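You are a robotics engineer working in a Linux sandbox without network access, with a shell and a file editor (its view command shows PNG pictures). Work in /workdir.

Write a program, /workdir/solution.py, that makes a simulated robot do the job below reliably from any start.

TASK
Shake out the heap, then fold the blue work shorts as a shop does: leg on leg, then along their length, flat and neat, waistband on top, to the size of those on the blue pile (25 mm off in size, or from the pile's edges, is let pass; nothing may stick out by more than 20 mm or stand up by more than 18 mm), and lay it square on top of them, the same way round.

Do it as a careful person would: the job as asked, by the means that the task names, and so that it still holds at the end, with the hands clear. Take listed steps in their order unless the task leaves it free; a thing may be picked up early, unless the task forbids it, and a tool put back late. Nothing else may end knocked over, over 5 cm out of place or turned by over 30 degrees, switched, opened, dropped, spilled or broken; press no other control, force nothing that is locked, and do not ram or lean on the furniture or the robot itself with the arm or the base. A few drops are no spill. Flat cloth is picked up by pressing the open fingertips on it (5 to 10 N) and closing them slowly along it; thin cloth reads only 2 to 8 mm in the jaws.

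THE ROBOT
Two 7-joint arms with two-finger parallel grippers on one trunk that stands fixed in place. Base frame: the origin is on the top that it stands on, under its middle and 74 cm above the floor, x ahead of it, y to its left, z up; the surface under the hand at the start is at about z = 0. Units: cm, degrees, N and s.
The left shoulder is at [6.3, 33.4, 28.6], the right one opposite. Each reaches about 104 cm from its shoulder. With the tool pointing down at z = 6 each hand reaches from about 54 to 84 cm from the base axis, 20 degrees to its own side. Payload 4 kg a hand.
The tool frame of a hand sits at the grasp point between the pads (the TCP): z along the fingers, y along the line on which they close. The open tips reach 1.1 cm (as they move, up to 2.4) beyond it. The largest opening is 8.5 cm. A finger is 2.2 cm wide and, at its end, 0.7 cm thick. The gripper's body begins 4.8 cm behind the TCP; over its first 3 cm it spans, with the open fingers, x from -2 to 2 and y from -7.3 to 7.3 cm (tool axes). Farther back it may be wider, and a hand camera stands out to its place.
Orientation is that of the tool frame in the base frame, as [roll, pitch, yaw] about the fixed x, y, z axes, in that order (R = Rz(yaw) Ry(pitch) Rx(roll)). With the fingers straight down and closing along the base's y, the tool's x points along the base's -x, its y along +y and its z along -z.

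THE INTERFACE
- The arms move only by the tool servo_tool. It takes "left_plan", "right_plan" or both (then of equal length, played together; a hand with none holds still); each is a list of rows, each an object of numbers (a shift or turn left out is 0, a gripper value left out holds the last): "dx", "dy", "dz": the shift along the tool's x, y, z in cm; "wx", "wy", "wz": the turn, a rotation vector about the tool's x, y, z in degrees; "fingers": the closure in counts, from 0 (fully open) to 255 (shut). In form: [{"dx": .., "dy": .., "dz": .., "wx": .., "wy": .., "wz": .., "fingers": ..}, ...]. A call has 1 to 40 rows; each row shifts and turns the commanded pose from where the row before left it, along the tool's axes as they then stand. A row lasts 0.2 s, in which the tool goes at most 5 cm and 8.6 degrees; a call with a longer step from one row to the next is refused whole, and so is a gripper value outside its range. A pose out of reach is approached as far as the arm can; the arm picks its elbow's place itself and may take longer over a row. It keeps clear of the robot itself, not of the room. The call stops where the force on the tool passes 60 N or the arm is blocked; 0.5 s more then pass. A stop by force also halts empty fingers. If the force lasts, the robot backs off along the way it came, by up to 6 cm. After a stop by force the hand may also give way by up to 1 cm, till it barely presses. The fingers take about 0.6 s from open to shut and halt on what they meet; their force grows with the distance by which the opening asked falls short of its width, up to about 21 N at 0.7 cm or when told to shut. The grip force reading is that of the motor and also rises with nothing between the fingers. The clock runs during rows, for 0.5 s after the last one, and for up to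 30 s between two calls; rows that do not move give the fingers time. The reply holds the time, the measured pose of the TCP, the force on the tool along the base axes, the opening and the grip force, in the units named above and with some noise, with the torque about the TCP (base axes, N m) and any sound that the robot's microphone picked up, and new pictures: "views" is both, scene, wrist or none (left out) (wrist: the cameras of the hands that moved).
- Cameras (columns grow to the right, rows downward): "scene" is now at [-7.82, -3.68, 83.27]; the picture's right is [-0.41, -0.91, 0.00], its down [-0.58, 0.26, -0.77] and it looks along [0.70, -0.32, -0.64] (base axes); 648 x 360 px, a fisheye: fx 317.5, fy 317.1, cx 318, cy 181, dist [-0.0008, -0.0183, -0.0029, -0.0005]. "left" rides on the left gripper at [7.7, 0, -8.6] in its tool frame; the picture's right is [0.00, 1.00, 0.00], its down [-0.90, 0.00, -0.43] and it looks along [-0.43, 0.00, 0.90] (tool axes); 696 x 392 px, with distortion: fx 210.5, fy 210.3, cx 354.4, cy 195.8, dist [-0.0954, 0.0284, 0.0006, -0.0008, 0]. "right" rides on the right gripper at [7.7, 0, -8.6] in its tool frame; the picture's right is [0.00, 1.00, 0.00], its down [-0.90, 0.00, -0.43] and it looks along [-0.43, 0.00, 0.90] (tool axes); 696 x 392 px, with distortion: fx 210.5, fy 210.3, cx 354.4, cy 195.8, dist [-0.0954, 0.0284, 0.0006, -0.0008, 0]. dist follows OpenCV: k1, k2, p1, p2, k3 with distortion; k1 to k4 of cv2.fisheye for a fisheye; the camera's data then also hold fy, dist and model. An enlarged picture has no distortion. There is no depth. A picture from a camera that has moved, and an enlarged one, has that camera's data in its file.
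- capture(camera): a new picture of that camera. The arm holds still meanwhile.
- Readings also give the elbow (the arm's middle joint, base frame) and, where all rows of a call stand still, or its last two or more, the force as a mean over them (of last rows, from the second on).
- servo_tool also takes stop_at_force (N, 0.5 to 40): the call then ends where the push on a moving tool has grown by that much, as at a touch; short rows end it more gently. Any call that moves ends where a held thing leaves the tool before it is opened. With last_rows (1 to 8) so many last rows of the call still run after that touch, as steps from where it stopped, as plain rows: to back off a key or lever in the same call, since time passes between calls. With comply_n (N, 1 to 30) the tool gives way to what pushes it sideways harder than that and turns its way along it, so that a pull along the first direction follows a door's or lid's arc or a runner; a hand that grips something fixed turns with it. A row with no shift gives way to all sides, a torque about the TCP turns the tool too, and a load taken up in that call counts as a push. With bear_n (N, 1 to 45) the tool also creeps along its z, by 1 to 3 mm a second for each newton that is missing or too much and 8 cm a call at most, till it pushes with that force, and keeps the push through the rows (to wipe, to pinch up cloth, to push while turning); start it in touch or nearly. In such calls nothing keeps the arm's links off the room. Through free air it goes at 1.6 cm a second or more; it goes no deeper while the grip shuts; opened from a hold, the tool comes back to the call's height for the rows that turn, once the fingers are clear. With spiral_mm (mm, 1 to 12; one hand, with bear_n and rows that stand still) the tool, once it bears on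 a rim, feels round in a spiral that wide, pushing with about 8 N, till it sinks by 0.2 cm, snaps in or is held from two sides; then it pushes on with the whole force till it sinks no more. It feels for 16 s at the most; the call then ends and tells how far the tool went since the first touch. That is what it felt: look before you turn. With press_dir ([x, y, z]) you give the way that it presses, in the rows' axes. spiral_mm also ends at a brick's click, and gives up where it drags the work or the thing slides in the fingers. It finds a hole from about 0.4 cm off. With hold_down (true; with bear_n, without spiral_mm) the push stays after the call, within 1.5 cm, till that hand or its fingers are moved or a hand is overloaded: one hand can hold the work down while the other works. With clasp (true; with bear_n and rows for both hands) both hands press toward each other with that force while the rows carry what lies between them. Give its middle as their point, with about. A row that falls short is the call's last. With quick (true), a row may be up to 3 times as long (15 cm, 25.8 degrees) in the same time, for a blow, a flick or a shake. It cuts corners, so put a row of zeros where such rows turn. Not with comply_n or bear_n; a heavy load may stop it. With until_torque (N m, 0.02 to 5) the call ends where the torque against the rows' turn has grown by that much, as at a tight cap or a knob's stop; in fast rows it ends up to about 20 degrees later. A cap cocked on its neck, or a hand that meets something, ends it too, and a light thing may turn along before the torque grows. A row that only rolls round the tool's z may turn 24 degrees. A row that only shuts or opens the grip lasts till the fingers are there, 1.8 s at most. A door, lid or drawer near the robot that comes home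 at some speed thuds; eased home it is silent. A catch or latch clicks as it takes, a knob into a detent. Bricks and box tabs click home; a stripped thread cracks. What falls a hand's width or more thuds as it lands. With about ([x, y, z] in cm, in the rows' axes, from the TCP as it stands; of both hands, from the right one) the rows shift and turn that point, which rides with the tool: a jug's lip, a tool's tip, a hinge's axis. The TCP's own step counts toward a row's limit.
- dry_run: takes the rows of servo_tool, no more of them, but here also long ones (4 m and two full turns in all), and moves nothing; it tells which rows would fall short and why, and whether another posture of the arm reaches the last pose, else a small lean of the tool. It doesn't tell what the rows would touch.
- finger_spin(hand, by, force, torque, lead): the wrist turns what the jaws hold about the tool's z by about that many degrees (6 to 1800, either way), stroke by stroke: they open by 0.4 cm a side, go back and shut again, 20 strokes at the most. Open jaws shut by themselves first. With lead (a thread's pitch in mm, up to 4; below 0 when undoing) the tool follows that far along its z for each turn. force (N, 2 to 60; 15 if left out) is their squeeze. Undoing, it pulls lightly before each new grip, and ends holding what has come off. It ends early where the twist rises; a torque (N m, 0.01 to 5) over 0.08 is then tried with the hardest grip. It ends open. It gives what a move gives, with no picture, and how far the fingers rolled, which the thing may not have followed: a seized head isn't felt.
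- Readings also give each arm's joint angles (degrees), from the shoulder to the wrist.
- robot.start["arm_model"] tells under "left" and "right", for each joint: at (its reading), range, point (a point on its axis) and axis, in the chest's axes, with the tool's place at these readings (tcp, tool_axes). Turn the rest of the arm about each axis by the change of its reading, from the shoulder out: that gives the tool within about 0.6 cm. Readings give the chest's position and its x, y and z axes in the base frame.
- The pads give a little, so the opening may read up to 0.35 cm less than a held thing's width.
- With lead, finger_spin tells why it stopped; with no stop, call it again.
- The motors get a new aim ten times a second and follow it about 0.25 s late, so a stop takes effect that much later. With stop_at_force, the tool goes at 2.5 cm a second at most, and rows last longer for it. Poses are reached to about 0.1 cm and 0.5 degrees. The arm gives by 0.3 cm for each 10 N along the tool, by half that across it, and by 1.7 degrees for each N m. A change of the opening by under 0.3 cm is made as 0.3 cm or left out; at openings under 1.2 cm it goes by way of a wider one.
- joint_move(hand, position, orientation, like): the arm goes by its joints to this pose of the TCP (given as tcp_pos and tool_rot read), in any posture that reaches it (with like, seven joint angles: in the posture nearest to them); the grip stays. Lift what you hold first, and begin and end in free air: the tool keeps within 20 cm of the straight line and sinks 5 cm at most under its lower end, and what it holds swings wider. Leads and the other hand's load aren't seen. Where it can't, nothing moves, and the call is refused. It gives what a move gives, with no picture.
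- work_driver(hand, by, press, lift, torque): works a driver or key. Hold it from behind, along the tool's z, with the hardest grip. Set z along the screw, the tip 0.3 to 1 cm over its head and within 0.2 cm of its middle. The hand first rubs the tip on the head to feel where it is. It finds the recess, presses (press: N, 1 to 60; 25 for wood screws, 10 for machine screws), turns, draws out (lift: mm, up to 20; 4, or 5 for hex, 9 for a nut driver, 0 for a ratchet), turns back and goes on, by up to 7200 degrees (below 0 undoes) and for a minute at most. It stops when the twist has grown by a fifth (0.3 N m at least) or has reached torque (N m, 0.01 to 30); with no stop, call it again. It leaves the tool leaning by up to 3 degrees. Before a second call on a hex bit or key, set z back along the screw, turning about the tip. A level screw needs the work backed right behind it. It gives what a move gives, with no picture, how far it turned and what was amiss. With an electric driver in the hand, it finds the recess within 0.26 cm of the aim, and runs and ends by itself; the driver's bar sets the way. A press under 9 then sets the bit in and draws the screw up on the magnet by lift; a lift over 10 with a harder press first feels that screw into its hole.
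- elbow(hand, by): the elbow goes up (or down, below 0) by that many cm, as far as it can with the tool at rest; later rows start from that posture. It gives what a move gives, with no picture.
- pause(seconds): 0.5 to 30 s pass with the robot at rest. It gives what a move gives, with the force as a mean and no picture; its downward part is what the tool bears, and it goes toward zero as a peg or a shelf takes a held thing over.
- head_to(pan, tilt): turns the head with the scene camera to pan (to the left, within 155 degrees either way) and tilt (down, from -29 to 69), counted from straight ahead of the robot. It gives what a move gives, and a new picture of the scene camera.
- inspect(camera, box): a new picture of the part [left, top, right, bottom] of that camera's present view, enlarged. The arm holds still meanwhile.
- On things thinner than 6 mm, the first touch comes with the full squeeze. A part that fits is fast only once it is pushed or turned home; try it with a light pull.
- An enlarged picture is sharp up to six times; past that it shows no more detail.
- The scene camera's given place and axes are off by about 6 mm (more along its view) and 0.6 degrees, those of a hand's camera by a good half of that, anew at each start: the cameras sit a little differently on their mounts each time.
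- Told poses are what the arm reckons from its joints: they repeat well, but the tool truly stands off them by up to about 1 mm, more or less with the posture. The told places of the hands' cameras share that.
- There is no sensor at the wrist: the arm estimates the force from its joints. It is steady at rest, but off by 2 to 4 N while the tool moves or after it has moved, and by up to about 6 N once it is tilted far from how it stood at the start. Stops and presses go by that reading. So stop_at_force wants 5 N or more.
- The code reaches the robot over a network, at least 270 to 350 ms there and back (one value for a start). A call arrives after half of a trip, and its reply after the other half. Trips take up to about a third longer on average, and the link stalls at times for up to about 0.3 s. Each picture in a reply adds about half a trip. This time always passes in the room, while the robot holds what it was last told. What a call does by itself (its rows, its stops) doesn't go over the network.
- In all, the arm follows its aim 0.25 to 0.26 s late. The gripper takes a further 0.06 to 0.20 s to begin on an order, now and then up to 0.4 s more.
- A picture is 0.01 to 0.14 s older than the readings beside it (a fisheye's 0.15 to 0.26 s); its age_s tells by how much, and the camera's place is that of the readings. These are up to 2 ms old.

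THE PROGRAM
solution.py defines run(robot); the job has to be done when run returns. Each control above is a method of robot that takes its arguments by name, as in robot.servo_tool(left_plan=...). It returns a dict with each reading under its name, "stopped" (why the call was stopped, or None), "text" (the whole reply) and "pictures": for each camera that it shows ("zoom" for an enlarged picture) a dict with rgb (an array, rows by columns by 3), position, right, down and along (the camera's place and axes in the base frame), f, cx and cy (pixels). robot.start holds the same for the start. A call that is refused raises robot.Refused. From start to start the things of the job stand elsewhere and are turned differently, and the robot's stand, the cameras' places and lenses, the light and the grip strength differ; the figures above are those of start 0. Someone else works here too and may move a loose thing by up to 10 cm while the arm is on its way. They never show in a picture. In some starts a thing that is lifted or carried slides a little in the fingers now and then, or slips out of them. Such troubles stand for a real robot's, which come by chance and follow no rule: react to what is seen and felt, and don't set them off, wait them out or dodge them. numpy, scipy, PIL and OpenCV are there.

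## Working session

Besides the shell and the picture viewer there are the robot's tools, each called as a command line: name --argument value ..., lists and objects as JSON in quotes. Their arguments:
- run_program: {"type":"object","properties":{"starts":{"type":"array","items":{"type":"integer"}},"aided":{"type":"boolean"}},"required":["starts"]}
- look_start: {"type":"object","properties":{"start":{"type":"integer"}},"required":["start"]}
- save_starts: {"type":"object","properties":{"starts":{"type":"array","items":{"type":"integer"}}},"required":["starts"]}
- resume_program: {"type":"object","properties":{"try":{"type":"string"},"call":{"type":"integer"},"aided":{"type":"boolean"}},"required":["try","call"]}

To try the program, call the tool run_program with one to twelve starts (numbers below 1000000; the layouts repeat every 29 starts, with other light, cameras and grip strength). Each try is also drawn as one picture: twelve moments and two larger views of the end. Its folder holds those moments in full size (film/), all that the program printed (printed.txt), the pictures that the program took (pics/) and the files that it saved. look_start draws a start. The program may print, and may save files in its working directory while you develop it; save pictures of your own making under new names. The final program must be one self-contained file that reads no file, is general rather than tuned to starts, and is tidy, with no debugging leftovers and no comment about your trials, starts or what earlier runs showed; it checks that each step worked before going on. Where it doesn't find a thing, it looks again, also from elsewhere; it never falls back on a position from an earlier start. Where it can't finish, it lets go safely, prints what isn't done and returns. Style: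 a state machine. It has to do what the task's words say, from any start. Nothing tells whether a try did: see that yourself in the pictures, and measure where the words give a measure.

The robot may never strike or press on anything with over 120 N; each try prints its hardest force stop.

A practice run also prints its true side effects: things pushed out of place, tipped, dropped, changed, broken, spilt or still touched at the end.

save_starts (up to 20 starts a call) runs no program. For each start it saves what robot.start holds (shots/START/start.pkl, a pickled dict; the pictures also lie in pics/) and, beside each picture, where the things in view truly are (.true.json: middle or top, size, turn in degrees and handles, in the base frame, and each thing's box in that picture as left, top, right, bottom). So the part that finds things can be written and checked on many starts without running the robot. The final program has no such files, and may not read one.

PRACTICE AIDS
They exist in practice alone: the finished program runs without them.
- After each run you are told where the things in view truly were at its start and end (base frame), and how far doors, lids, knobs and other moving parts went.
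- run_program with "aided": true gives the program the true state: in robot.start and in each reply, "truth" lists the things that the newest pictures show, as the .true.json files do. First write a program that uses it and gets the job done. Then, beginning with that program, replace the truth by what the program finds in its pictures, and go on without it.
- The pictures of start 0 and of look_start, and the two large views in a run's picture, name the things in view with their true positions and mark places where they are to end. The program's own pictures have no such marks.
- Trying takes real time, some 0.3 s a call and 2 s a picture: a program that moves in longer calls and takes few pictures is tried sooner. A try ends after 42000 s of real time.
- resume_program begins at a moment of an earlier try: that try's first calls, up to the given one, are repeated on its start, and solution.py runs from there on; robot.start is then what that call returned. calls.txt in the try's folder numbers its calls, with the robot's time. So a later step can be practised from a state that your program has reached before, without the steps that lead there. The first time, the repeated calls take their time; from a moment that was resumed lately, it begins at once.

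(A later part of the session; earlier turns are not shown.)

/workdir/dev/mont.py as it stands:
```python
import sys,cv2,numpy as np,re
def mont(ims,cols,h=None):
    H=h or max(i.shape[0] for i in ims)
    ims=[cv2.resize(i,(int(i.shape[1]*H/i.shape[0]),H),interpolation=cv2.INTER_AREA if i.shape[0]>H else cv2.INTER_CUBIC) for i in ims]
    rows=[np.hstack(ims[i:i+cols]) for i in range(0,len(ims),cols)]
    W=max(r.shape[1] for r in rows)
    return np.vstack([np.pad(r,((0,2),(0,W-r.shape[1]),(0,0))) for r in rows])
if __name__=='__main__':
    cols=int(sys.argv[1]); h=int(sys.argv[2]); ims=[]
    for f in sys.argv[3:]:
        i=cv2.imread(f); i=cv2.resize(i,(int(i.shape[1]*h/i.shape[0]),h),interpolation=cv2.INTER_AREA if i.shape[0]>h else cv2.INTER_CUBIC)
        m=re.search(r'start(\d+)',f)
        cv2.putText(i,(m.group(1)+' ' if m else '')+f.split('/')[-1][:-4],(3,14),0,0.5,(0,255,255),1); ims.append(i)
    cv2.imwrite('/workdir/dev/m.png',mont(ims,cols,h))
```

```bash
cd /workdir; for s in 15 22 4 11 17 25; do echo "#### $s"; grep -v '^VAR' runs/032_start$s/log.txt | sed -E 's/ J\[[^]]*\]//g; s/ box .*//; s/ cpu [0-9]+//; s/\| [lr] \[(39|40)\.[0-9],-?5[56]\.[0-9],2[56][^|]*//g; s/, /,/g; s/ F\[[^]]*\]//g' | cut -c1-190; done | head -330
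```

```text
#### 15
== look_round
calib 4 [ 0.28  0.15 -0.06  0.32  0.41  0.33]
pile 0.071 [60.7 21.7] 76.3
pile 0.099 [60.5 21.1] 75.4
plan left ([30.0,-10.0],80.0,1.4) ([35.0,-2.0],-50.0,1.7) ([68.0,-15.0],5.0,0.0) ([28.0,3.0],-15.0,2.8) ([20.0,-14.0],-25.0,0.2)
== take_heap
show heap t 27.8 
   T [[55.8,-14.7,0.1],[60.4,-24.9,0.1],[58.6,-27.1,2.6],[51.6,-15.5,0.5]] neck [62.8,-25.8,4.5] top 9.5 open 0.19
pinch t 48.3 | r [51.4,-9.3,1.1,27.6,0.4,-0.0] w0.67
== take_tail
hang L 52.7 t 57.4 | r [35.2,-1.7,78.7,47.2,38.5,42.0] w0.48
   T [[31.5,-4.1,64.6],[41.7,8.9,22.9],[35.4,-2.1,38.4],[33.6,-0.3,72.9]] neck [36.1,2.1,57.0] top 83.0 open 0.11
show tail t 61.1 | r [60.4,-32.1,20.0,47.4,-0.1,0.1] w0.48
   T [[54.6,-36.5,7.0],[39.9,6.9,0.2],[40.2,-19.2,0.5],[56.8,-31.1,13.7]] neck [52.1,-25.0,1.8] top 23.8 open 0.33
pinch t 70.1 | l [40.2,5.2,0.3,-59.9,0.3,-0.1] w0.55 | r [60.4,-32.0,20.0,47.4,-0.1,-0.0] w0.48
== take_tail
hang L 61.0 t 80.9 | l [30.5,-10.3,79.0,-60.7,29.5,-52.6] w0.52 
   T [[38.7,-4.0,16.1],[29.9,-9.2,77.6],[26.2,-2.9,38.9],[34.5,-17.2,18.9]] neck [24.8,-16.1,29.9] top 80.6 open 0.14
show tail t 85.7 | l [38.8,36.8,20.2,-60.5,0.1,-0.0] w0.52 
   T [[38.8,-3.8,0.1],[38.0,38.4,20.5],[28.6,16.0,0.2],[35.0,-14.7,0.4]] neck [30.6,-2.0,1.9] top 22.6 open 0.31
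pinch t 95.9 | l [38.8,36.7,20.2,-60.5,0.1,-0.0] w0.52 | r [37.1,-12.7,0.3,61.0,0.2,0.5] w0.89
== lay_pair
waist width 27.3 angle 2
show apex t 106.8 | l [65.6,11.1,12.9,5.3,0.0,-0.1] w0.52 | r [70.4,-41.1,13.2,4.8,0.2,-0.1] w0.78
   T [[53.1,-35.4,0.1],[63.8,11.0,13.3],[56.2,-26.2,3.4],[68.9,-41.3,13.9]] neck [68.9,-37.4,4.5] top 16.2 open 0.36
pinch t 118.2 | l [65.6,11.1,12.9,5.3,0.1,-0.1] w0.52 | r [53.0,-33.1,0.5,-5.5,0.3,-0.0] w0.37
== lay_pair
waist width 36.0 angle 10
  edge [-2.2 -2.1 -1.5 -0.4 -0.1]
show pair t 129.7 | l [66.0,8.8,13.1,5.1,0.2,0.0] w0.52 | r [70.1,-38.7,13.1,4.8,-0.1,-0.2] w0.33
   T [[69.3,-38.3,11.2],[64.2,8.8,13.5],[38.0,-1.7,0.8],[44.2,-37.2,0.8]] neck [39.6,-21.3,0.2] top 15.5 open 0.54
== lay_open
pinch t 139.2 | l [40.7,-5.9,0.3,10.1,-0.0,-0.3] w0.67 | r [45.5,-33.7,0.3,9.9,0.2,-0.1] w0.63
whang t 147.2 | l [64.0,7.9,55.5,-14.8,32.2,-13.3] w0.63 | r [56.6,-19.6,55.6,-14.6,21.9,5.8] w0.59
   T [[55.4,-25.1,14.6],[65.3,12.2,14.7],[63.3,8.5,54.1],[55.1,-19.4,55.1]] neck [57.9,-6.4,51.4] top 58.1 open 0.16
== check_open
waist width 33.3 angle -16
  edge [-1.8 -1.8 -1.6 -1.1 -0.5]
show open t 158.8 
   T [[58.4,-28.4,2.5],[74.3,10.3,0.3],[31.9,19.7,0.2],[22.4,-12.2,0.8]] neck [25.2,2.5,0.2] top 5.8 open 0.73
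gap -1.6943061312791667 [[26.0,-0.5,0.5],[29.0,-3.8,1.5],[32.0,-3.8,2.0],[35.0,-2.2,2.0],[38.0,-1.8,1.5]] [[40.0,-4.2,1.5]]
== lay_open
pinch t 166.1 | l [32.6,15.0,0.3,-16.1,0.5,-0.2] w0.63 | r [25.3,-9.5,0.4,-16.2,-9.9,2.7] w0.78
whang t 173.0 | l [64.2,7.0,55.4,-14.4,31.5,-14.3] w0.48 | r [56.7,-18.9,55.8,-14.3,22.4,6.3] w0.7
   T [[58.0,-24.9,16.3],[75.0,11.9,15.5],[62.9,7.9,53.7],[54.7,-18.6,55.1]] neck [58.3,-6.5,51.5] top 59.2 open 0.17
== check_open
waist width 32.5 angle -16
  edge [-1.7 -1.7 -1.5 -1.1 -0.5]
show open t 183.4 
   T [[48.4,-21.6,0.1],[75.7,10.0,0.8],[31.1,18.9,0.1],[22.3,-12.5,0.6]] neck [25.0,2.4,0.2] top 7.2 open 0.62
gap -1.608149912922683 [[26.5,0.8,1.5],[29.5,-2.8,3.5],[32.5,-3.2,4.5],[35.5,-3.5,5.8]] [[36.5,-5.2,6.0]]
#### 22
== look_round
calib 4 [-0.32  0.33  0.85  0.34 -0.69  0.05]
pile 0.094 [ 69.6 -15.9] 58.7
pile 0.109 [ 69.4 -16.4] 58.7
plan right ([36.0,0.0],100.0,1.9) ([34.0,2.0],-70.0,1.2) ([68.0,-20.0],20.0,0.0) ([32.0,-21.0],65.0,1.7) ([29.0,-20.0],25.0,3.4)
== take_heap
show heap t 27.9 
   T [[43.1,-43.2,0.1],[35.2,-51.0,0.1],[32.5,-50.1,2.6],[40.9,-39.5,0.5]] neck [35.1,-53.6,4.5] top 9.5 open 0.19
pinch t 42.9 | r [36.6,-58.7,0.9,-40.4,0.3,0.1] w1.04
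== take_tail
hang L 55.6 t 56.8 | r [33.3,1.5,78.6,51.3,35.6,44.5] w0.75
   T [[32.9,4.6,24.4],[40.3,0.6,48.3],[27.6,-1.7,72.2],[25.9,-1.0,46.6]] neck [27.5,-3.2,64.9] top 81.7 open 0.11
show tail t 61.6 | r [48.1,-38.4,20.1,51.5,0.0,-0.0] w0.75
   T [[35.1,-3.9,0.5],[42.7,-38.1,0.1],[41.9,-44.6,19.6],[34.3,-19.5,3.0]] neck [40.9,-36.0,4.1] top 23.2 open 0.27
pinch t 70.5 | l [35.7,-5.6,0.3,-71.5,0.1,-0.3] w0.85 | r [48.1,-38.4,20.1,51.5,0.0,-0.0] w0.75
== take_tail
SETBACK a move was stopped: stopped in row 11 (left hand): the held thing left the tool; the commanded pose is now the measured one
setback t 77.4 | l [36.5,0.1,79.1,-47.3,39.5,-42.8] w0.0 
== recover
== take_heap
show heap t 83.2 
   T [[31.9,-10.2,1.1],[32.3,7.0,0.2],[37.3,17.8,0.1],[47.2,14.3,0.2]] neck [33.9,24.7,1.1] top 8.3 open 0.24
pinch t 99.1 | l [32.8,-8.0,0.4,-56.8,0.3,-0.1] w0.64 
== take_tail
hang L 70.6 t 108.0 | l [36.6,-0.2,78.6,-47.3,39.1,-42.4] w0.4 
   T [[36.7,-0.5,80.0],[30.0,5.8,13.8],[43.2,7.2,16.5],[34.8,-11.5,37.8]] neck [46.1,-1.7,28.5] top 81.8 open 0.14
show tail t 113.0 | l [26.6,56.7,20.1,-47.4,0.2,-0.2] w0.4 
   T [[27.4,55.6,20.8],[23.5,16.4,0.2],[31.9,30.8,0.1],[29.7,26.3,7.3]] neck [38.9,34.1,0.1] top 23.0 open 0.29
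pinch t 123.0 | l [26.6,56.7,20.2,-47.4,0.2,-0.2] w0.4 | r [29.6,13.5,0.4,107.8,0.1,0.4] w0.52
== take_tail
hang L 50.9 t 135.2 | r [33.4,1.5,78.9,51.5,35.6,44.5] w0.44
   T [[39.6,4.4,22.9],[30.6,3.4,73.2],[29.1,3.1,51.0],[36.7,-2.0,28.0]] neck [34.8,-5.9,42.5] top 81.7 open 0.11
show tail t 139.7 | r [46.4,-34.0,20.0,51.5,0.1,0.2] w0.44
   T [[40.0,4.0,0.9],[43.8,-33.7,12.3],[50.6,-28.0,0.1],[35.3,-5.8,0.1]] neck [45.1,-13.4,0.2] top 22.5 open 0.27
pinch t 149.5 | l [34.3,7.1,0.3,-66.2,-0.1,-0.3] w1.04 | r [46.4,-34.0,20.0,51.5,0.1,0.2] w0.44
== take_tail
hang L 57.9 t 162.3 | l [36.5,-0.2,78.9,-47.5,39.2,-42.5] w1.0 
   T [[40.2,6.7,55.0],[39.9,-6.1,22.0],[30.9,1.8,34.7],[35.0,2.7,60.3]] neck [38.7,1.2,50.1] top 79.3 open 0.12
show tail t 170.7 | l [28.8,44.1,19.9,-47.2,0.1,-0.2] w1.0 
   T [[23.5,47.9,1.1],[41.4,3.1,0.4],[25.5,22.5,0.1],[19.6,47.9,3.9]] neck [25.9,33.1,0.1] top 22.1 open 0.33
pinch t 180.3 | l [28.8,44.1,20.0,-47.2,0.1,-0.3] w1.0 | r [44.7,5.7,0.2,-39.9,0.4,-0.0] w0.92
#### 4
== look_round
calib 4 [ 0.1   0.28  0.03 -0.01 -0.24  0.31]
pile 0.067 [53.3 17.4] 91.1
pile 0.098 [53.3 16.9] 90.1
plan left ([34.0,-20.0],90.0,2.7) ([44.0,-10.0],-40.0,3.1) ([68.0,-6.0],40.0,0.3) ([30.0,-3.0],-10.0,3.9) ([23.0,-15.0],-30.0,0.4)
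== take_heap
show heap t 26.1 
   T [[61.6,-14.3,0.1],[65.9,-24.6,0.1],[64.1,-26.7,2.6],[57.3,-15.0,0.5]] neck [68.3,-25.6,4.5] top 9.5 open 0.19
pinch t 43.7 | l [57.4,-9.1,0.5,-39.5,0.5,-0.4] w0.88 
== take_tail
hang L 49.6 t 52.3 | l [34.1,-20.0,78.6,-62.2,30.5,-57.9] w0.8 
   T [[35.5,-18.4,74.8],[33.1,-20.4,28.9],[32.3,-19.9,43.2],[31.6,-19.1,78.7]] neck [34.8,-18.2,62.6] top 82.8 open 0.09
show tail t 56.9 | l [33.2,17.1,20.0,-62.2,-0.3,-0.3] w0.75 
   T [[31.8,17.7,13.2],[32.8,-17.2,0.1],[29.8,-0.1,0.1],[31.2,15.7,18.3]] neck [24.7,13.8,3.6] top 25.0 open 0.28
pinch t 65.8 | l [33.1,17.0,20.0,-62.2,-0.3,-0.1] w0.75 | r [30.0,-23.5,0.4,83.9,-1.8,-17.8] w0.6
== take_tail
hang L 49.9 t 77.8 | r [44.3,-10.5,78.9,30.7,48.7,29.1] w0.47
   T [[45.3,-13.3,26.2],[46.9,-14.8,76.1],[41.1,-15.5,56.7],[48.4,-3.3,33.2]] neck [37.7,-0.4,47.7] top 83.3 open 0.1
show tail t 82.0 | r [72.4,-34.3,20.2,30.7,1.6,0.4] w0.47
   T [[46.6,-12.5,1.0],[75.2,-38.7,15.8],[61.0,-28.4,0.9],[57.3,-5.0,1.2]] neck [59.7,-9.4,5.9] top 23.6 open 0.24
pinch t 96.1 | l [49.2,-14.3,0.2,-32.5,0.2,-0.4] w0.4 | r [72.3,-34.2,20.1,30.4,1.2,-0.1] w0.47
== take_tail
hang L 67.4 t 107.4 | l [33.4,-19.6,78.9,-62.7,30.5,-58.5] w0.35 
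   T [[31.4,-16.7,77.5],[33.4,-25.7,16.2],[44.5,-22.6,18.5],[23.7,-20.5,39.0]] neck [34.3,-13.5,28.9] top 81.5 open 0.13
show tail t 112.7 | l [33.4,34.8,20.0,-62.0,-0.0,0.2] w0.35 
   T [[31.8,37.1,22.5],[28.7,-9.8,1.0],[45.5,-7.5,0.2],[25.7,16.1,0.1]] neck [37.5,8.5,0.4] top 23.7 open 0.32
pinch t 126.5 | l [33.4,34.8,20.0,-62.0,-0.0,0.2] w0.35 | r [29.3,-7.3,0.3,71.9,-0.3,-0.0] w0.35
== lay_pair
waist width 36.2 angle 38
  edge [-1.7 -1.6 -1.4 -0.6 -0.1]
show pair t 139.3 | l [52.9,11.9,13.2,39.9,-0.1,0.1] w0.35 | r [82.9,-23.9,12.9,39.9,15.6,1.8] w0.35
   T [[51.2,9.7,15.6],[83.6,-24.9,13.0],[54.3,-42.3,-0.1],[31.6,-14.0,0.5]] neck [41.6,-28.8,0.2] top 16.7 open 0.68
== lay_open
pinch t 148.3 | l [35.7,-15.1,0.3,3.4,-0.1,-0.3] w0.6 | r [54.1,-38.7,0.4,72.9,0.2,-0.1] w0.72
whang t 155.3 | l [66.6,5.9,55.7,-44.9,35.8,-15.7] w0.4 | r [61.2,-23.8,55.6,25.6,26.6,4.4] w0.53
   T [[75.9,9.2,14.8],[59.8,-30.1,12.7],[59.6,-25.2,54.5],[65.3,8.4,54.0]] neck [62.3,-8.3,55.0] top 57.9 open 0.15
== check_open
waist width 34.7 angle -9
  edge [-0.9 -0.8 -0.6 -0.3 -0.2]
show open t 166.1 
   T [[73.6,17.4,0.8],[66.0,-35.1,1.4],[26.5,-19.5,0.5],[32.5,14.6,0.2]] neck [29.0,-2.1,0.2] top 8.2 open 0.73
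gap -0.7116851417048747 [[23.2,-1.2,0.0],[26.2,-1.5,3.0],[29.2,-1.5,3.2],[32.2,-1.8,3.5],[35.2,-2.0,2.8],[38.2,-2.2,3.2]] [[39.0,-3.0,4.5]]
== lay_open
pinch t 173.7 | l [34.0,11.5,0.2,-44.3,0.1,-0.1] w0.85 | r [29.4,-16.6,0.4,25.9,-6.4,-3.0] w0.72
whang t 180.5 | l [66.5,5.7,55.7,-44.9,35.4,-16.1] w0.8 | r [61.3,-23.4,55.7,25.3,26.7,4.9] w0.65
   T [[70.1,13.0,15.2],[61.9,-29.0,15.6],[59.0,-25.1,54.4],[65.5,7.0,54.4]] neck [62.9,-8.7,54.6] top 59.3 open 0.14
== check_open
waist width 34.8 angle -14
  edge [-0.7 -0.6 -0.4 -0.3 -0.2]
show open t 192.2 
   T [[71.5,14.6,0.6],[48.1,-26.2,0.1],[25.5,-19.9,0.3],[34.5,13.8,0.3]] neck [29.3,-2.4,0.3] top 7.1 open 0.62
gap -0.5189789710434579 [[27.5,0.0,1.2],[30.5,-1.5,3.5],[33.5,-5.8,3.5],[36.5,-16.0,4.2]] [[37.5,-16.0,7.0]]
#### 11
== look_round
calib 4 [ 0.05  0.03  0.62  0.23  0.06 -0.12]
pile 0.096 [65.9 24.1] 101.4
pile 0.107 [65.9 23.7] 100.6
plan left ([30.0,-10.0],70.0,1.2) ([38.0,-2.0],-50.0,1.6) ([66.0,10.0],-10.0,0.0) ([30.0,12.0],-55.0,1.7) ([22.0,-8.0],-45.0,0.6)
== take_heap
show heap t 24.2 
   T [[62.5,-12.9,0.1],[64.8,-23.8,0.1],[62.6,-25.5,2.6],[58.2,-12.7,0.5]] neck [66.9,-25.2,4.5] top 9.5 open 0.19
pinch t 38.4 | r [73.8,-29.8,0.5,2.8,0.4,0.3] w0.75
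== take_tail
hang L 63.5 t 47.9 | r [38.2,-1.1,78.5,44.2,41.1,39.9] w0.6
   T [[33.7,0.2,22.2],[38.3,-10.3,49.6],[32.4,-7.1,72.0],[40.2,8.0,41.3]] neck [33.7,5.8,58.9] top 81.5 open 0.1
show tail t 52.9 | r [70.7,-39.8,20.1,44.8,0.1,0.4] w0.6
   T [[51.2,-22.8,0.1],[64.7,-47.2,-5.3],[65.4,-47.5,19.1],[51.5,-20.8,3.4]] neck [57.1,-37.9,4.3] top 24.0 open 0.2
pinch t 62.6 | l [47.0,-20.6,0.2,-44.1,0.4,-0.6] w0.87 | r [70.8,-39.8,20.1,44.8,0.1,0.4] w0.6
== take_tail
hang L 60.4 t 74.3 | l [30.5,-10.5,78.9,-60.6,29.5,-52.1] w0.81 
   T [[32.9,-12.6,78.9],[37.6,-12.6,23.2],[37.0,-17.0,28.3],[44.9,-14.2,54.9]] neck [34.6,-6.1,43.4] top 82.2 open 0.1
show tail t 79.5 | l [46.8,33.9,20.0,-60.6,0.1,-0.3] w0.75 
   T [[48.2,31.8,16.9],[36.6,-5.4,0.2],[44.3,-1.6,0.1],[46.5,27.8,0.4]] neck [50.1,12.6,0.1] top 22.8 open 0.26
pinch t 88.2 | l [46.8,33.9,20.0,-60.6,0.1,-0.3] w0.75 | r [40.3,-6.4,0.4,98.6,0.3,0.5] w0.72
== lay_pair
waist width 14.9 angle 18
show apex t 100.0 | l [70.5,32.8,13.2,-10.1,0.1,0.1] w0.75 | r [62.5,-11.6,13.1,-10.2,0.0,0.2] w0.6
   T [[72.9,32.4,10.0],[62.4,-12.4,10.5],[56.7,-8.9,0.9],[51.4,27.8,3.1]] neck [51.4,9.5,1.6] top 15.9 open 0.33
== lay_pair
waist width 21.4 angle 29
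show apex t 112.4 | l [70.3,32.9,13.1,-10.0,-0.1,0.2] w0.75 | r [62.6,-11.4,13.1,-9.9,0.1,0.1] w0.6
   T [[72.7,32.7,9.8],[62.2,-12.2,10.5],[55.2,-7.3,0.8],[51.6,29.4,2.9]] neck [51.1,11.4,1.3] top 15.7 open 0.34
== lay_pair
waist width 19.4 angle 30
show apex t 124.9 | l [70.5,32.4,13.2,-10.1,0.1,-0.1] w0.72 | r [62.5,-11.6,13.0,-10.0,0.1,0.1] w0.51
   T [[72.9,32.3,10.0],[62.1,-12.1,10.1],[54.4,-2.6,0.2],[58.0,32.8,3.5]] neck [56.3,14.5,3.4] top 15.9 open 0.33
== lay_pair
waist width 17.3 angle 20
show apex t 137.2 | l [70.4,32.9,13.1,-9.7,0.2,0.1] w0.72 | r [62.5,-11.5,13.1,-9.9,0.1,-0.0] w0.51
   T [[72.9,32.5,9.8],[62.1,-12.0,10.3],[52.3,-1.6,0.2],[56.0,34.4,3.5]] neck [51.9,17.0,2.5] top 15.7 open 0.37
== lay_pair
waist width 19.7 angle 29
show apex t 149.4 | l [70.6,33.0,13.3,-9.7,0.2,0.2] w0.72 | r [62.6,-11.4,13.1,-9.9,0.2,0.2] w0.51
   T [[73.1,32.6,10.0],[62.3,-11.9,10.2],[52.7,-0.8,0.2],[57.0,34.8,3.6]] neck [52.5,17.4,3.1] top 16.0 open 0.37
== lay_pair
SETBACK finding the waistband didn't work in 5 tries
setback t 149.4 | l [70.6,33.0,13.3,-9.7,0.2,0.2] w0.72 | r [62.6,-11.4,13.1,-9.9,0.2,0.2] w0.51
== recover
== take_tail
hang L 65.9 t 162.4 | l [30.4,-10.3,78.9,-60.7,29.5,-52.3] w0.72 
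   T [[32.7,-12.9,77.9],[25.4,-12.6,21.6],[33.4,-7.9,27.9],[43.3,-10.5,53.3]] neck [36.3,-19.0,42.5] top 81.9 open 0.12
show tail t 166.8 | l [48.5,39.1,19.9,-60.7,-0.2,-0.5] w0.69 
   T [[49.3,37.9,16.3],[30.0,4.8,0.1],[39.4,18.3,0.1],[55.3,31.0,6.2]] neck [48.0,15.4,0.2] top 22.4 open 0.28
pinch t 176.0 | l [48.5,39.0,19.9,-60.7,0.1,-0.0] w0.69 | r [31.1,-0.0,0.3,47.2,0.1,0.2] w0.72
#### 17
== look_round
calib 4 [ 0.02  0.3  -0.22  0.04 -0.12 -0.33]
pile 0.069 [62.4 20.3] 89.9
pile 0.104 [62.3 19.8] 89.5
plan left ([30.0,-10.0],70.0,1.3) ([35.0,-2.0],-50.0,1.7) ([65.0,12.0],-10.0,0.0) ([29.0,9.0],-45.0,2.5) ([22.0,-8.0],-45.0,0.5)
== take_heap
show heap t 27.9 
   T [[57.4,-15.2,0.1],[59.9,-26.0,0.1],[57.7,-27.8,2.6],[53.1,-15.0,0.5]] neck [62.0,-27.5,4.5] top 9.5 open 0.19
pinch t 45.7 | l [54.7,-9.2,0.3,-40.8,1.2,-0.3] w0.91 
== take_tail
SHORT 1.2 time: 50.0 | left_tcp_pos: [30.63,-8.89,79.72] | left_tool_rot: [178.4,-59.1,-59.4] | left_ft_force: [2.1,-4.1,0.0] | left_wrist_torque: [0.84,0.27,0.04] | left_width: 0.8 | left_g
hang L 45.2 t 56.2 | l [30.4,-10.4,79.2,-60.8,29.3,-52.4] w0.8 
   T [[31.8,-10.8,77.8],[32.2,-9.4,32.8],[29.6,-10.7,46.2],[28.3,-10.4,78.7]] neck [31.2,-13.2,65.0] top 84.2 open 0.1
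show tail t 60.9 | l [41.8,20.2,19.1,-60.7,0.2,-0.1] w0.8 
   T [[41.6,19.5,14.9],[34.8,-11.4,0.1],[37.1,7.1,0.5],[40.2,18.9,17.7]] neck [41.8,13.2,3.3] top 24.6 open 0.27
pinch t 74.5 | l [41.8,20.2,19.2,-60.6,0.2,-0.2] w0.8 | r [27.4,-11.2,0.3,42.3,-1.1,-1.3] w0.64
== take_tail
hang L 52.9 t 86.3 | r [35.0,-1.3,78.9,47.6,38.4,41.6] w0.64
   T [[34.5,0.0,27.1],[37.9,-2.4,74.4],[34.1,-8.1,56.8],[35.4,9.6,34.3]] neck [26.4,4.8,47.7] top 82.7 open 0.11
show tail t 90.4 | r [60.6,-31.8,19.8,47.3,0.0,0.8] w0.64
   T [[37.0,-2.7,0.2],[61.9,-32.6,13.2],[51.5,-30.9,0.1],[44.1,2.2,4.8]] neck [41.7,-15.5,1.9] top 23.3 open 0.28
pinch t 99.1 | l [39.0,-2.3,0.2,-11.9,0.3,-0.2] w0.45 | r [60.6,-31.8,19.9,47.2,-0.0,0.3] w0.64
== take_tail
hang L 67.0 t 109.8 | l [30.5,-10.6,79.0,-60.9,29.2,-52.4] w0.4 
   T [[29.6,-9.0,78.2],[35.1,-18.8,19.0],[36.5,-14.2,19.5],[35.1,1.9,40.7]] neck [37.2,-8.5,29.0] top 81.3 open 0.11
show tail t 114.1 | l [48.8,40.4,20.0,-60.6,0.1,-0.4] w0.4 
   T [[48.2,41.6,21.3],[42.4,-6.4,0.4],[44.6,6.0,0.1],[41.5,25.6,0.4]] neck [45.4,13.2,0.2] top 22.9 open 0.27
pinch t 127.7 | l [48.9,40.3,20.1,-60.6,0.1,0.3] w0.4 | r [41.6,-4.4,0.3,85.4,0.1,0.2] w0.32
== lay_pair
waist width 35.6 angle -12
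  edge [-1.8 -1.6 -1.3 -0.   0.2]
show pair t 139.5 | l [69.3,36.6,13.0,-9.8,0.2,0.4] w0.4 | r [60.8,-12.1,13.1,-10.0,0.1,0.3] w0.32
   T [[67.8,36.9,14.3],[58.9,-13.0,12.7],[33.2,-0.3,0.2],[40.7,33.8,0.4]] neck [35.8,17.0,0.6] top 16.0 open 0.6
== lay_open
pinch t 149.6 | l [42.5,30.9,0.3,-47.0,0.3,-0.2] w0.45 | r [36.3,2.2,0.3,22.7,0.2,-0.1] w0.45
whang t 156.4 | l [63.9,-4.6,55.3,-79.9,33.5,-22.4] w0.45 | r [42.4,-25.9,55.6,-9.7,17.2,3.3] w0.45
   T [[73.4,-5.8,13.5],[41.9,-24.9,13.6],[39.2,-25.4,55.4],[63.4,-1.5,55.1]] neck [52.3,-14.1,54.7] top 57.6 open 0.16
== check_open
waist width 34.5 angle -44
  edge [-0.2  0.   0.4  0.7  0.8]
show open t 167.5 
   T [[75.6,-1.7,1.6],[39.4,-31.5,0.2],[15.6,-1.6,0.6],[39.6,23.1,1.4]] neck [28.8,10.5,0.5] top 5.7 open 0.75
gap 0.44052978689042 [[25.2,-3.8,-2.5],[28.2,-4.8,-0.8],[31.2,-4.8,-0.2],[34.2,-5.2,0.2],[37.2,-5.2,0.2],[40.2,-5.5,1.0],[43.2,-5.8,1.8]] [[43.5,-6.0,2.0]]
== lay_halved
pinch t 177.0 | r [55.1,-18.6,0.2,-44.2,0.4,-0.3] w2.27
pinch t 190.7 | l [30.2,8.8,0.2,-43.9,0.5,-0.2] w0.56 | r [56.0,-19.2,0.3,-43.7,0.4,0.1] w0.35
hhang t 196.6 | l [39.2,7.3,37.6,-41.8,-0.4,0.4] w0.35 | r [68.0,-21.6,37.4,-41.7,11.6,2.1] w0.35
   T [[73.2,-21.7,14.7],[69.7,-27.0,13.6],[37.1,6.1,20.5],[40.2,10.1,21.5]] neck [37.8,8.8,39.4] top 39.9 open 0.15
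== check_halved
halved 0.07 [20.6 -9.2] -46.7 area 1164.875
show halved t 206.1 
   T [[71.0,-22.6,2.0],[71.5,-24.8,0.2],[31.3,0.6,0.6],[33.0,3.7,0.8]] neck [20.8,-7.9,3.5] top 4.3 open 0.49
pile 0.104 [62.3 19.8] 89.4
== lay_on_pile
fold {'left': np.float64(26.86206804732319),'right': np.float64(0.6908227351407307)} [44.68287032 28.51086919] 0.052235368993780104
pinch t 217.3 | l [57.4,-12.2,0.4,40.5,0.3,-0.2] w0.61 | r [40.1,-25.9,0.3,40.5,0.0,0.1] w0.8
fhang t 224.0 | l [39.6,32.0,36.6,87.8,-0.5,0.5] w0.61 | r [37.8,9.7,36.6,87.7,-0.5,-0.1] w0.45
   T [[43.1,35.5,21.9],[39.3,34.2,18.6],[40.4,21.5,11.3],[35.1,26.2,10.8]] neck [33.8,8.3,12.7] top 39.2 open 0.1
show placed t 234.0 
   T [[61.5,34.3,4.3],[57.5,32.7,4.6],[48.3,20.4,3.4],[48.0,24.0,4.6]] neck [49.2,6.6,7.2] top 7.8 open 0.31
FINAL placed own [[14.5,0.9],[12.8,4.9],[0.4,14.0],[4.0,14.3],[-13.4,13.0]] z [4.3,4.6,3.4,4.6] top 7.8 quad [[13.3,-13.6],[14.0,4.3],[-15.3,13.3],[-15.1,-11.5]]
== pat_flat
show final t 257.7 
   T [[61.4,34.6,3.8],[57.5,32.8,3.8],[48.3,20.3,3.5],[48.0,24.0,4.4]] neck [48.9,6.1,6.4] top 6.9 open 0.32
FINAL final own [[14.8,1.1],[12.9,4.9],[0.3,14.0],[4.0,14.3],[-13.9,13.3]] z [3.8,3.8,3.5,4.4] top 6.9 quad [[13.5,-14.0],[14.2,4.3],[-15.8,13.5],[-14.9,-11.8]]
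#### 25
== look_round
calib 4 [0.09 0.15 1.25 0.62 0.32 0.29]
pile 0.057 [31.9 52.3] 58.8
pile 0.053 [31.9 51.9] 59.0
pile 0.047 [29.4 53.6] 149.9
show pile t 35.6 
   T [[55.2,31.4,0.1],[62.6,23.1,0.1],[61.5,20.5,2.6],[51.3,29.4,0.5]] neck [65.1,22.9,4.5] top 9.5 open 0.2
plan right ([30.0,-10.0],70.0,1.2) ([34.0,21.0],-90.0,2.3) ([71.0,20.0],-15.0,0.3) ([28.0,-3.0],45.0,4.1) ([46.0,-14.0],50.0,0.1)
== take_heap
show heap t 35.6 
   T [[55.2,31.4,0.1],[62.6,23.1,0.1],[61.5,20.5,2.6],[51.3,29.4,0.5]] neck [65.1,22.9,4.5] top 9.5 open 0.2
pinch t 54.9 | r [49.7,35.0,1.3,57.0,10.0,15.4] w0.61
== take_tail
hang L 52.0 t 63.3 | r [33.6,21.3,78.5,63.6,29.6,59.7] w0.48
   T [[30.0,18.9,66.2],[38.4,30.1,22.7],[32.5,20.5,38.8],[31.3,22.9,73.9]] neck [32.9,24.8,57.3] top 83.4 open 0.11
show tail t 68.3 | r [33.4,-18.0,19.9,62.8,0.2,0.2] w0.48
   T [[29.8,-22.8,7.7],[35.6,27.7,0.7],[27.1,1.2,0.2],[30.4,-17.3,13.7]] neck [24.8,-14.8,1.7] top 24.5 open 0.32
pinch t 77.9 | l [35.5,25.6,0.4,-87.4,-0.1,6.8] w0.44 | r [33.4,-18.0,19.9,62.7,-0.2,0.2] w0.48
== take_tail
hang L 60.0 t 91.3 | l [30.7,-10.5,79.0,-60.6,29.4,-52.1] w0.41 
   T [[39.5,-12.0,16.7],[29.9,-8.8,78.3],[31.0,-3.8,38.5],[31.0,-18.5,18.9]] neck [23.6,-16.9,29.5] top 81.0 open 0.13
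show tail t 95.3 | l [46.5,33.6,19.8,-60.7,0.1,-0.3] w0.41 
   T [[40.1,-11.4,0.2],[45.8,34.9,21.1],[41.5,13.0,0.2],[30.1,-12.5,0.1]] neck [31.6,-2.0,0.8] top 22.3 open 0.28
pinch t 104.5 | l [46.5,33.5,19.9,-60.5,0.1,-0.3] w0.41 | r [30.6,-13.5,0.5,62.4,-0.3,-0.8] w0.85
== lay_pair
waist width 23.3 angle -24
show apex t 116.7 | l [77.7,44.8,13.0,-15.1,8.0,1.5] w0.41 | r [64.4,-5.6,13.2,-15.0,0.2,0.3] w0.68
   T [[50.5,6.1,0.1],[76.1,45.4,14.1],[59.3,11.7,2.6],[65.3,-5.6,12.7]] neck [67.4,-2.9,4.9] top 16.8 open 0.32
pinch t 126.2 | l [77.7,44.8,12.9,-15.1,7.9,1.5] w0.41 | r [51.0,7.9,-0.0,-15.9,0.2,0.2] w0.0
== lay_pair
SETBACK the right hand doesn't hold the cloth
setback t 130.3 | l [45.5,50.9,56.0,-15.0,17.0,7.7] w0.41 | r [33.0,5.5,55.5,-14.9,11.4,16.0] w0.0
== recover
== take_tail
hang L 61.5 t 143.7 | l [30.5,-10.6,79.0,-60.6,29.6,-52.2] w0.41 
   T [[37.3,-8.3,13.6],[29.8,-9.1,78.3],[19.4,-8.8,38.0],[37.3,-21.3,18.3]] neck [31.8,-15.9,27.1] top 80.9 open 0.11
show tail t 148.5 | l [47.1,35.0,20.2,-60.7,0.2,-0.1] w0.41 
   T [[38.7,-6.4,0.2],[46.5,36.3,21.3],[31.6,12.3,0.6],[38.8,-18.3,3.1]] neck [35.4,-6.3,2.2] top 22.6 open 0.29
pinch t 157.5 | l [47.1,35.0,20.2,-60.7,0.2,-0.1] w0.41 | r [42.0,-16.4,0.6,85.9,-0.2,0.3] w0.68
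== take_tail
hang L 48.8 t 170.4 | r [33.5,21.1,78.8,63.0,30.5,59.4] w0.65
   T [[25.5,21.6,38.5],[37.5,32.6,22.1],[25.7,31.3,54.8],[33.0,20.7,76.8]] neck [27.6,24.0,72.6] top 81.3 open 0.1
show tail t 175.4 | r [33.6,-14.6,20.0,63.4,-0.1,0.3] w0.61
   T [[27.7,-1.8,0.1],[38.0,31.0,0.2],[21.3,-1.8,2.8],[32.4,-16.4,19.7]] neck [29.1,-12.6,13.0] top 23.3 open 0.27
pinch t 184.7 | l [37.1,29.7,0.1,68.5,-0.9,-2.2] w0.44 | r [33.6,-14.6,20.0,63.4,-0.1,0.3] w0.61
```

```bash
cd /workdir; ls runs/032_start17; python3 dev/mont.py 4 400 runs/032_start17/v*.jpg
```

```text
calls.txt
film
film.png
log.txt
pics
printed.txt
solution.py
v01_heap.jpg
v02_tail.jpg
v03_tail.jpg
v04_tail.jpg
v05_pair.jpg
v06_whang.jpg
v07_open.jpg
v08_hhang.jpg
v09_halved.jpg
v10_fhang.jpg
v11_placed.jpg
v12_final.jpg
```

View /workdir/dev/m.png

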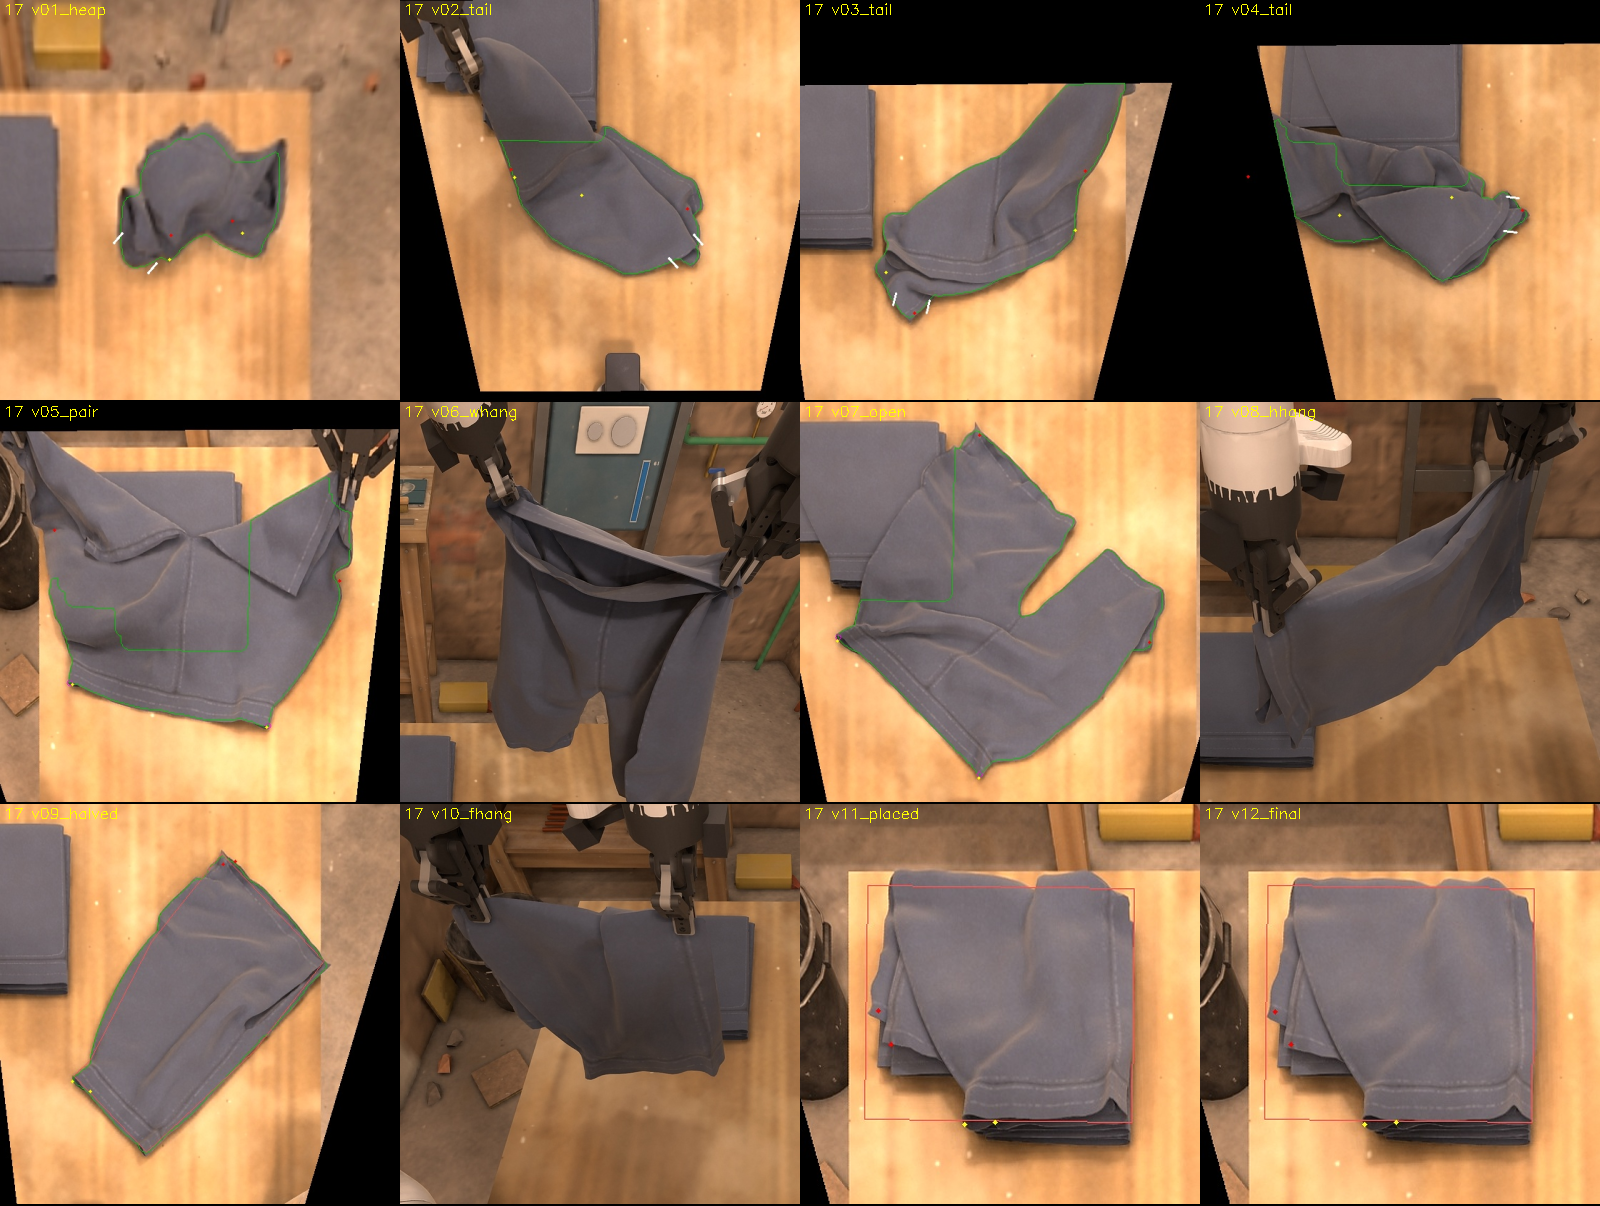

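```bash
cd /workdir; python3 dev/mont.py 6 300 runs/032_start2/v*.jpg runs/032_start6/v*.jpg runs/032_start14/v*.jpg runs/032_start0/v0[1-5]*.jpg runs/032_start11/v0[1-5]*.jpg
```

```text
(no output)
```

View /workdir/dev/m.png

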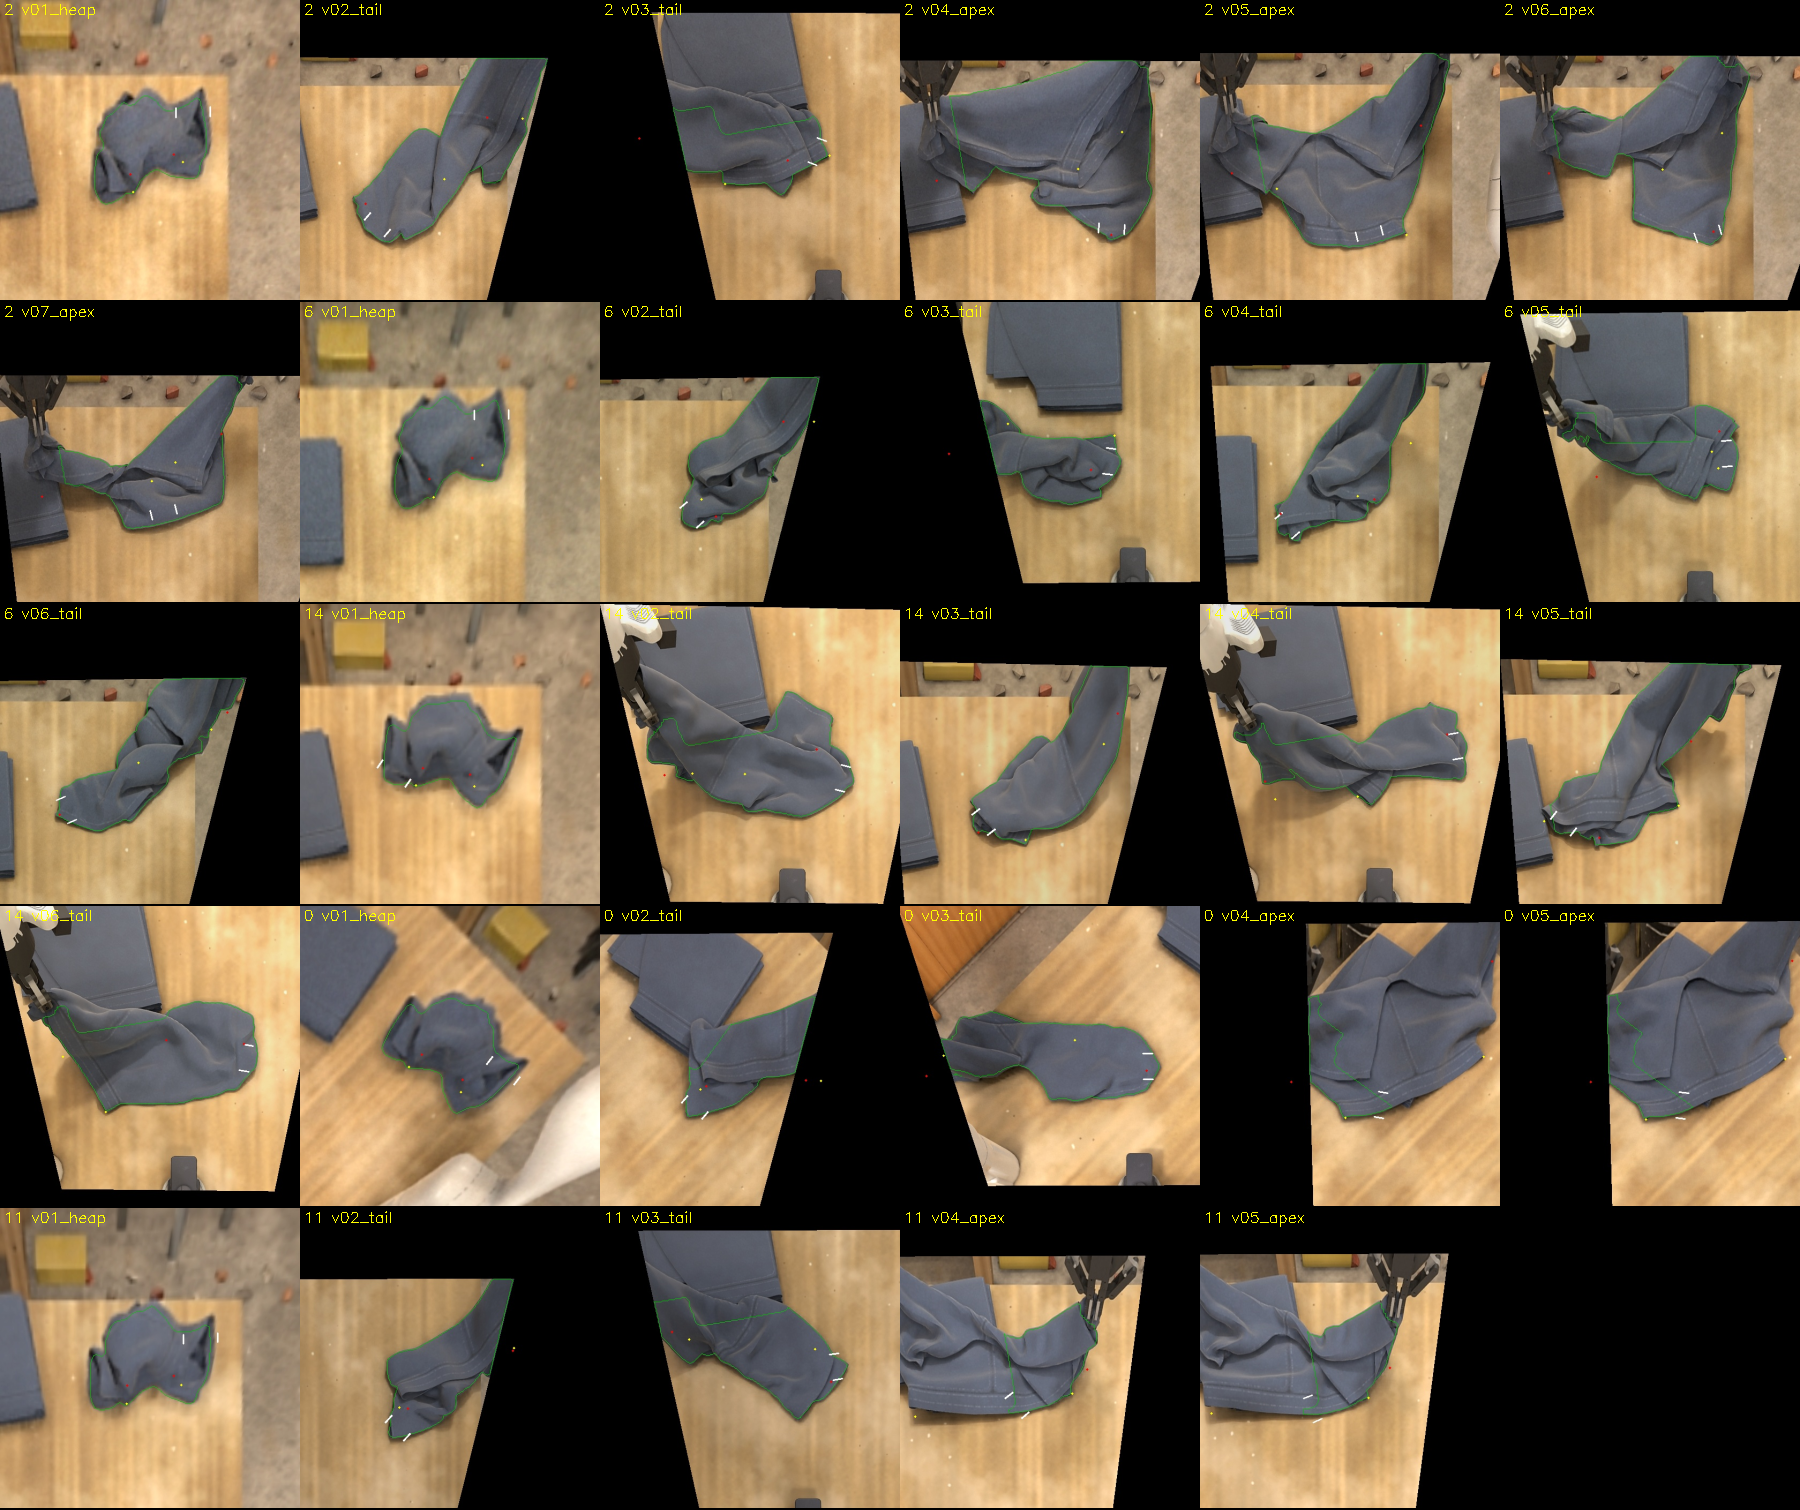

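```bash
cd /workdir; python3 dev/mont.py 6 300 runs/032_start3/v0[2-7]*.jpg runs/032_start7/v0[2-7]*.jpg runs/032_start15/v0[2-9]*.jpg runs/032_start4/v0[2-9]*.jpg runs/032_start25/v0[35]*.jpg
```

```text
(no output)
```

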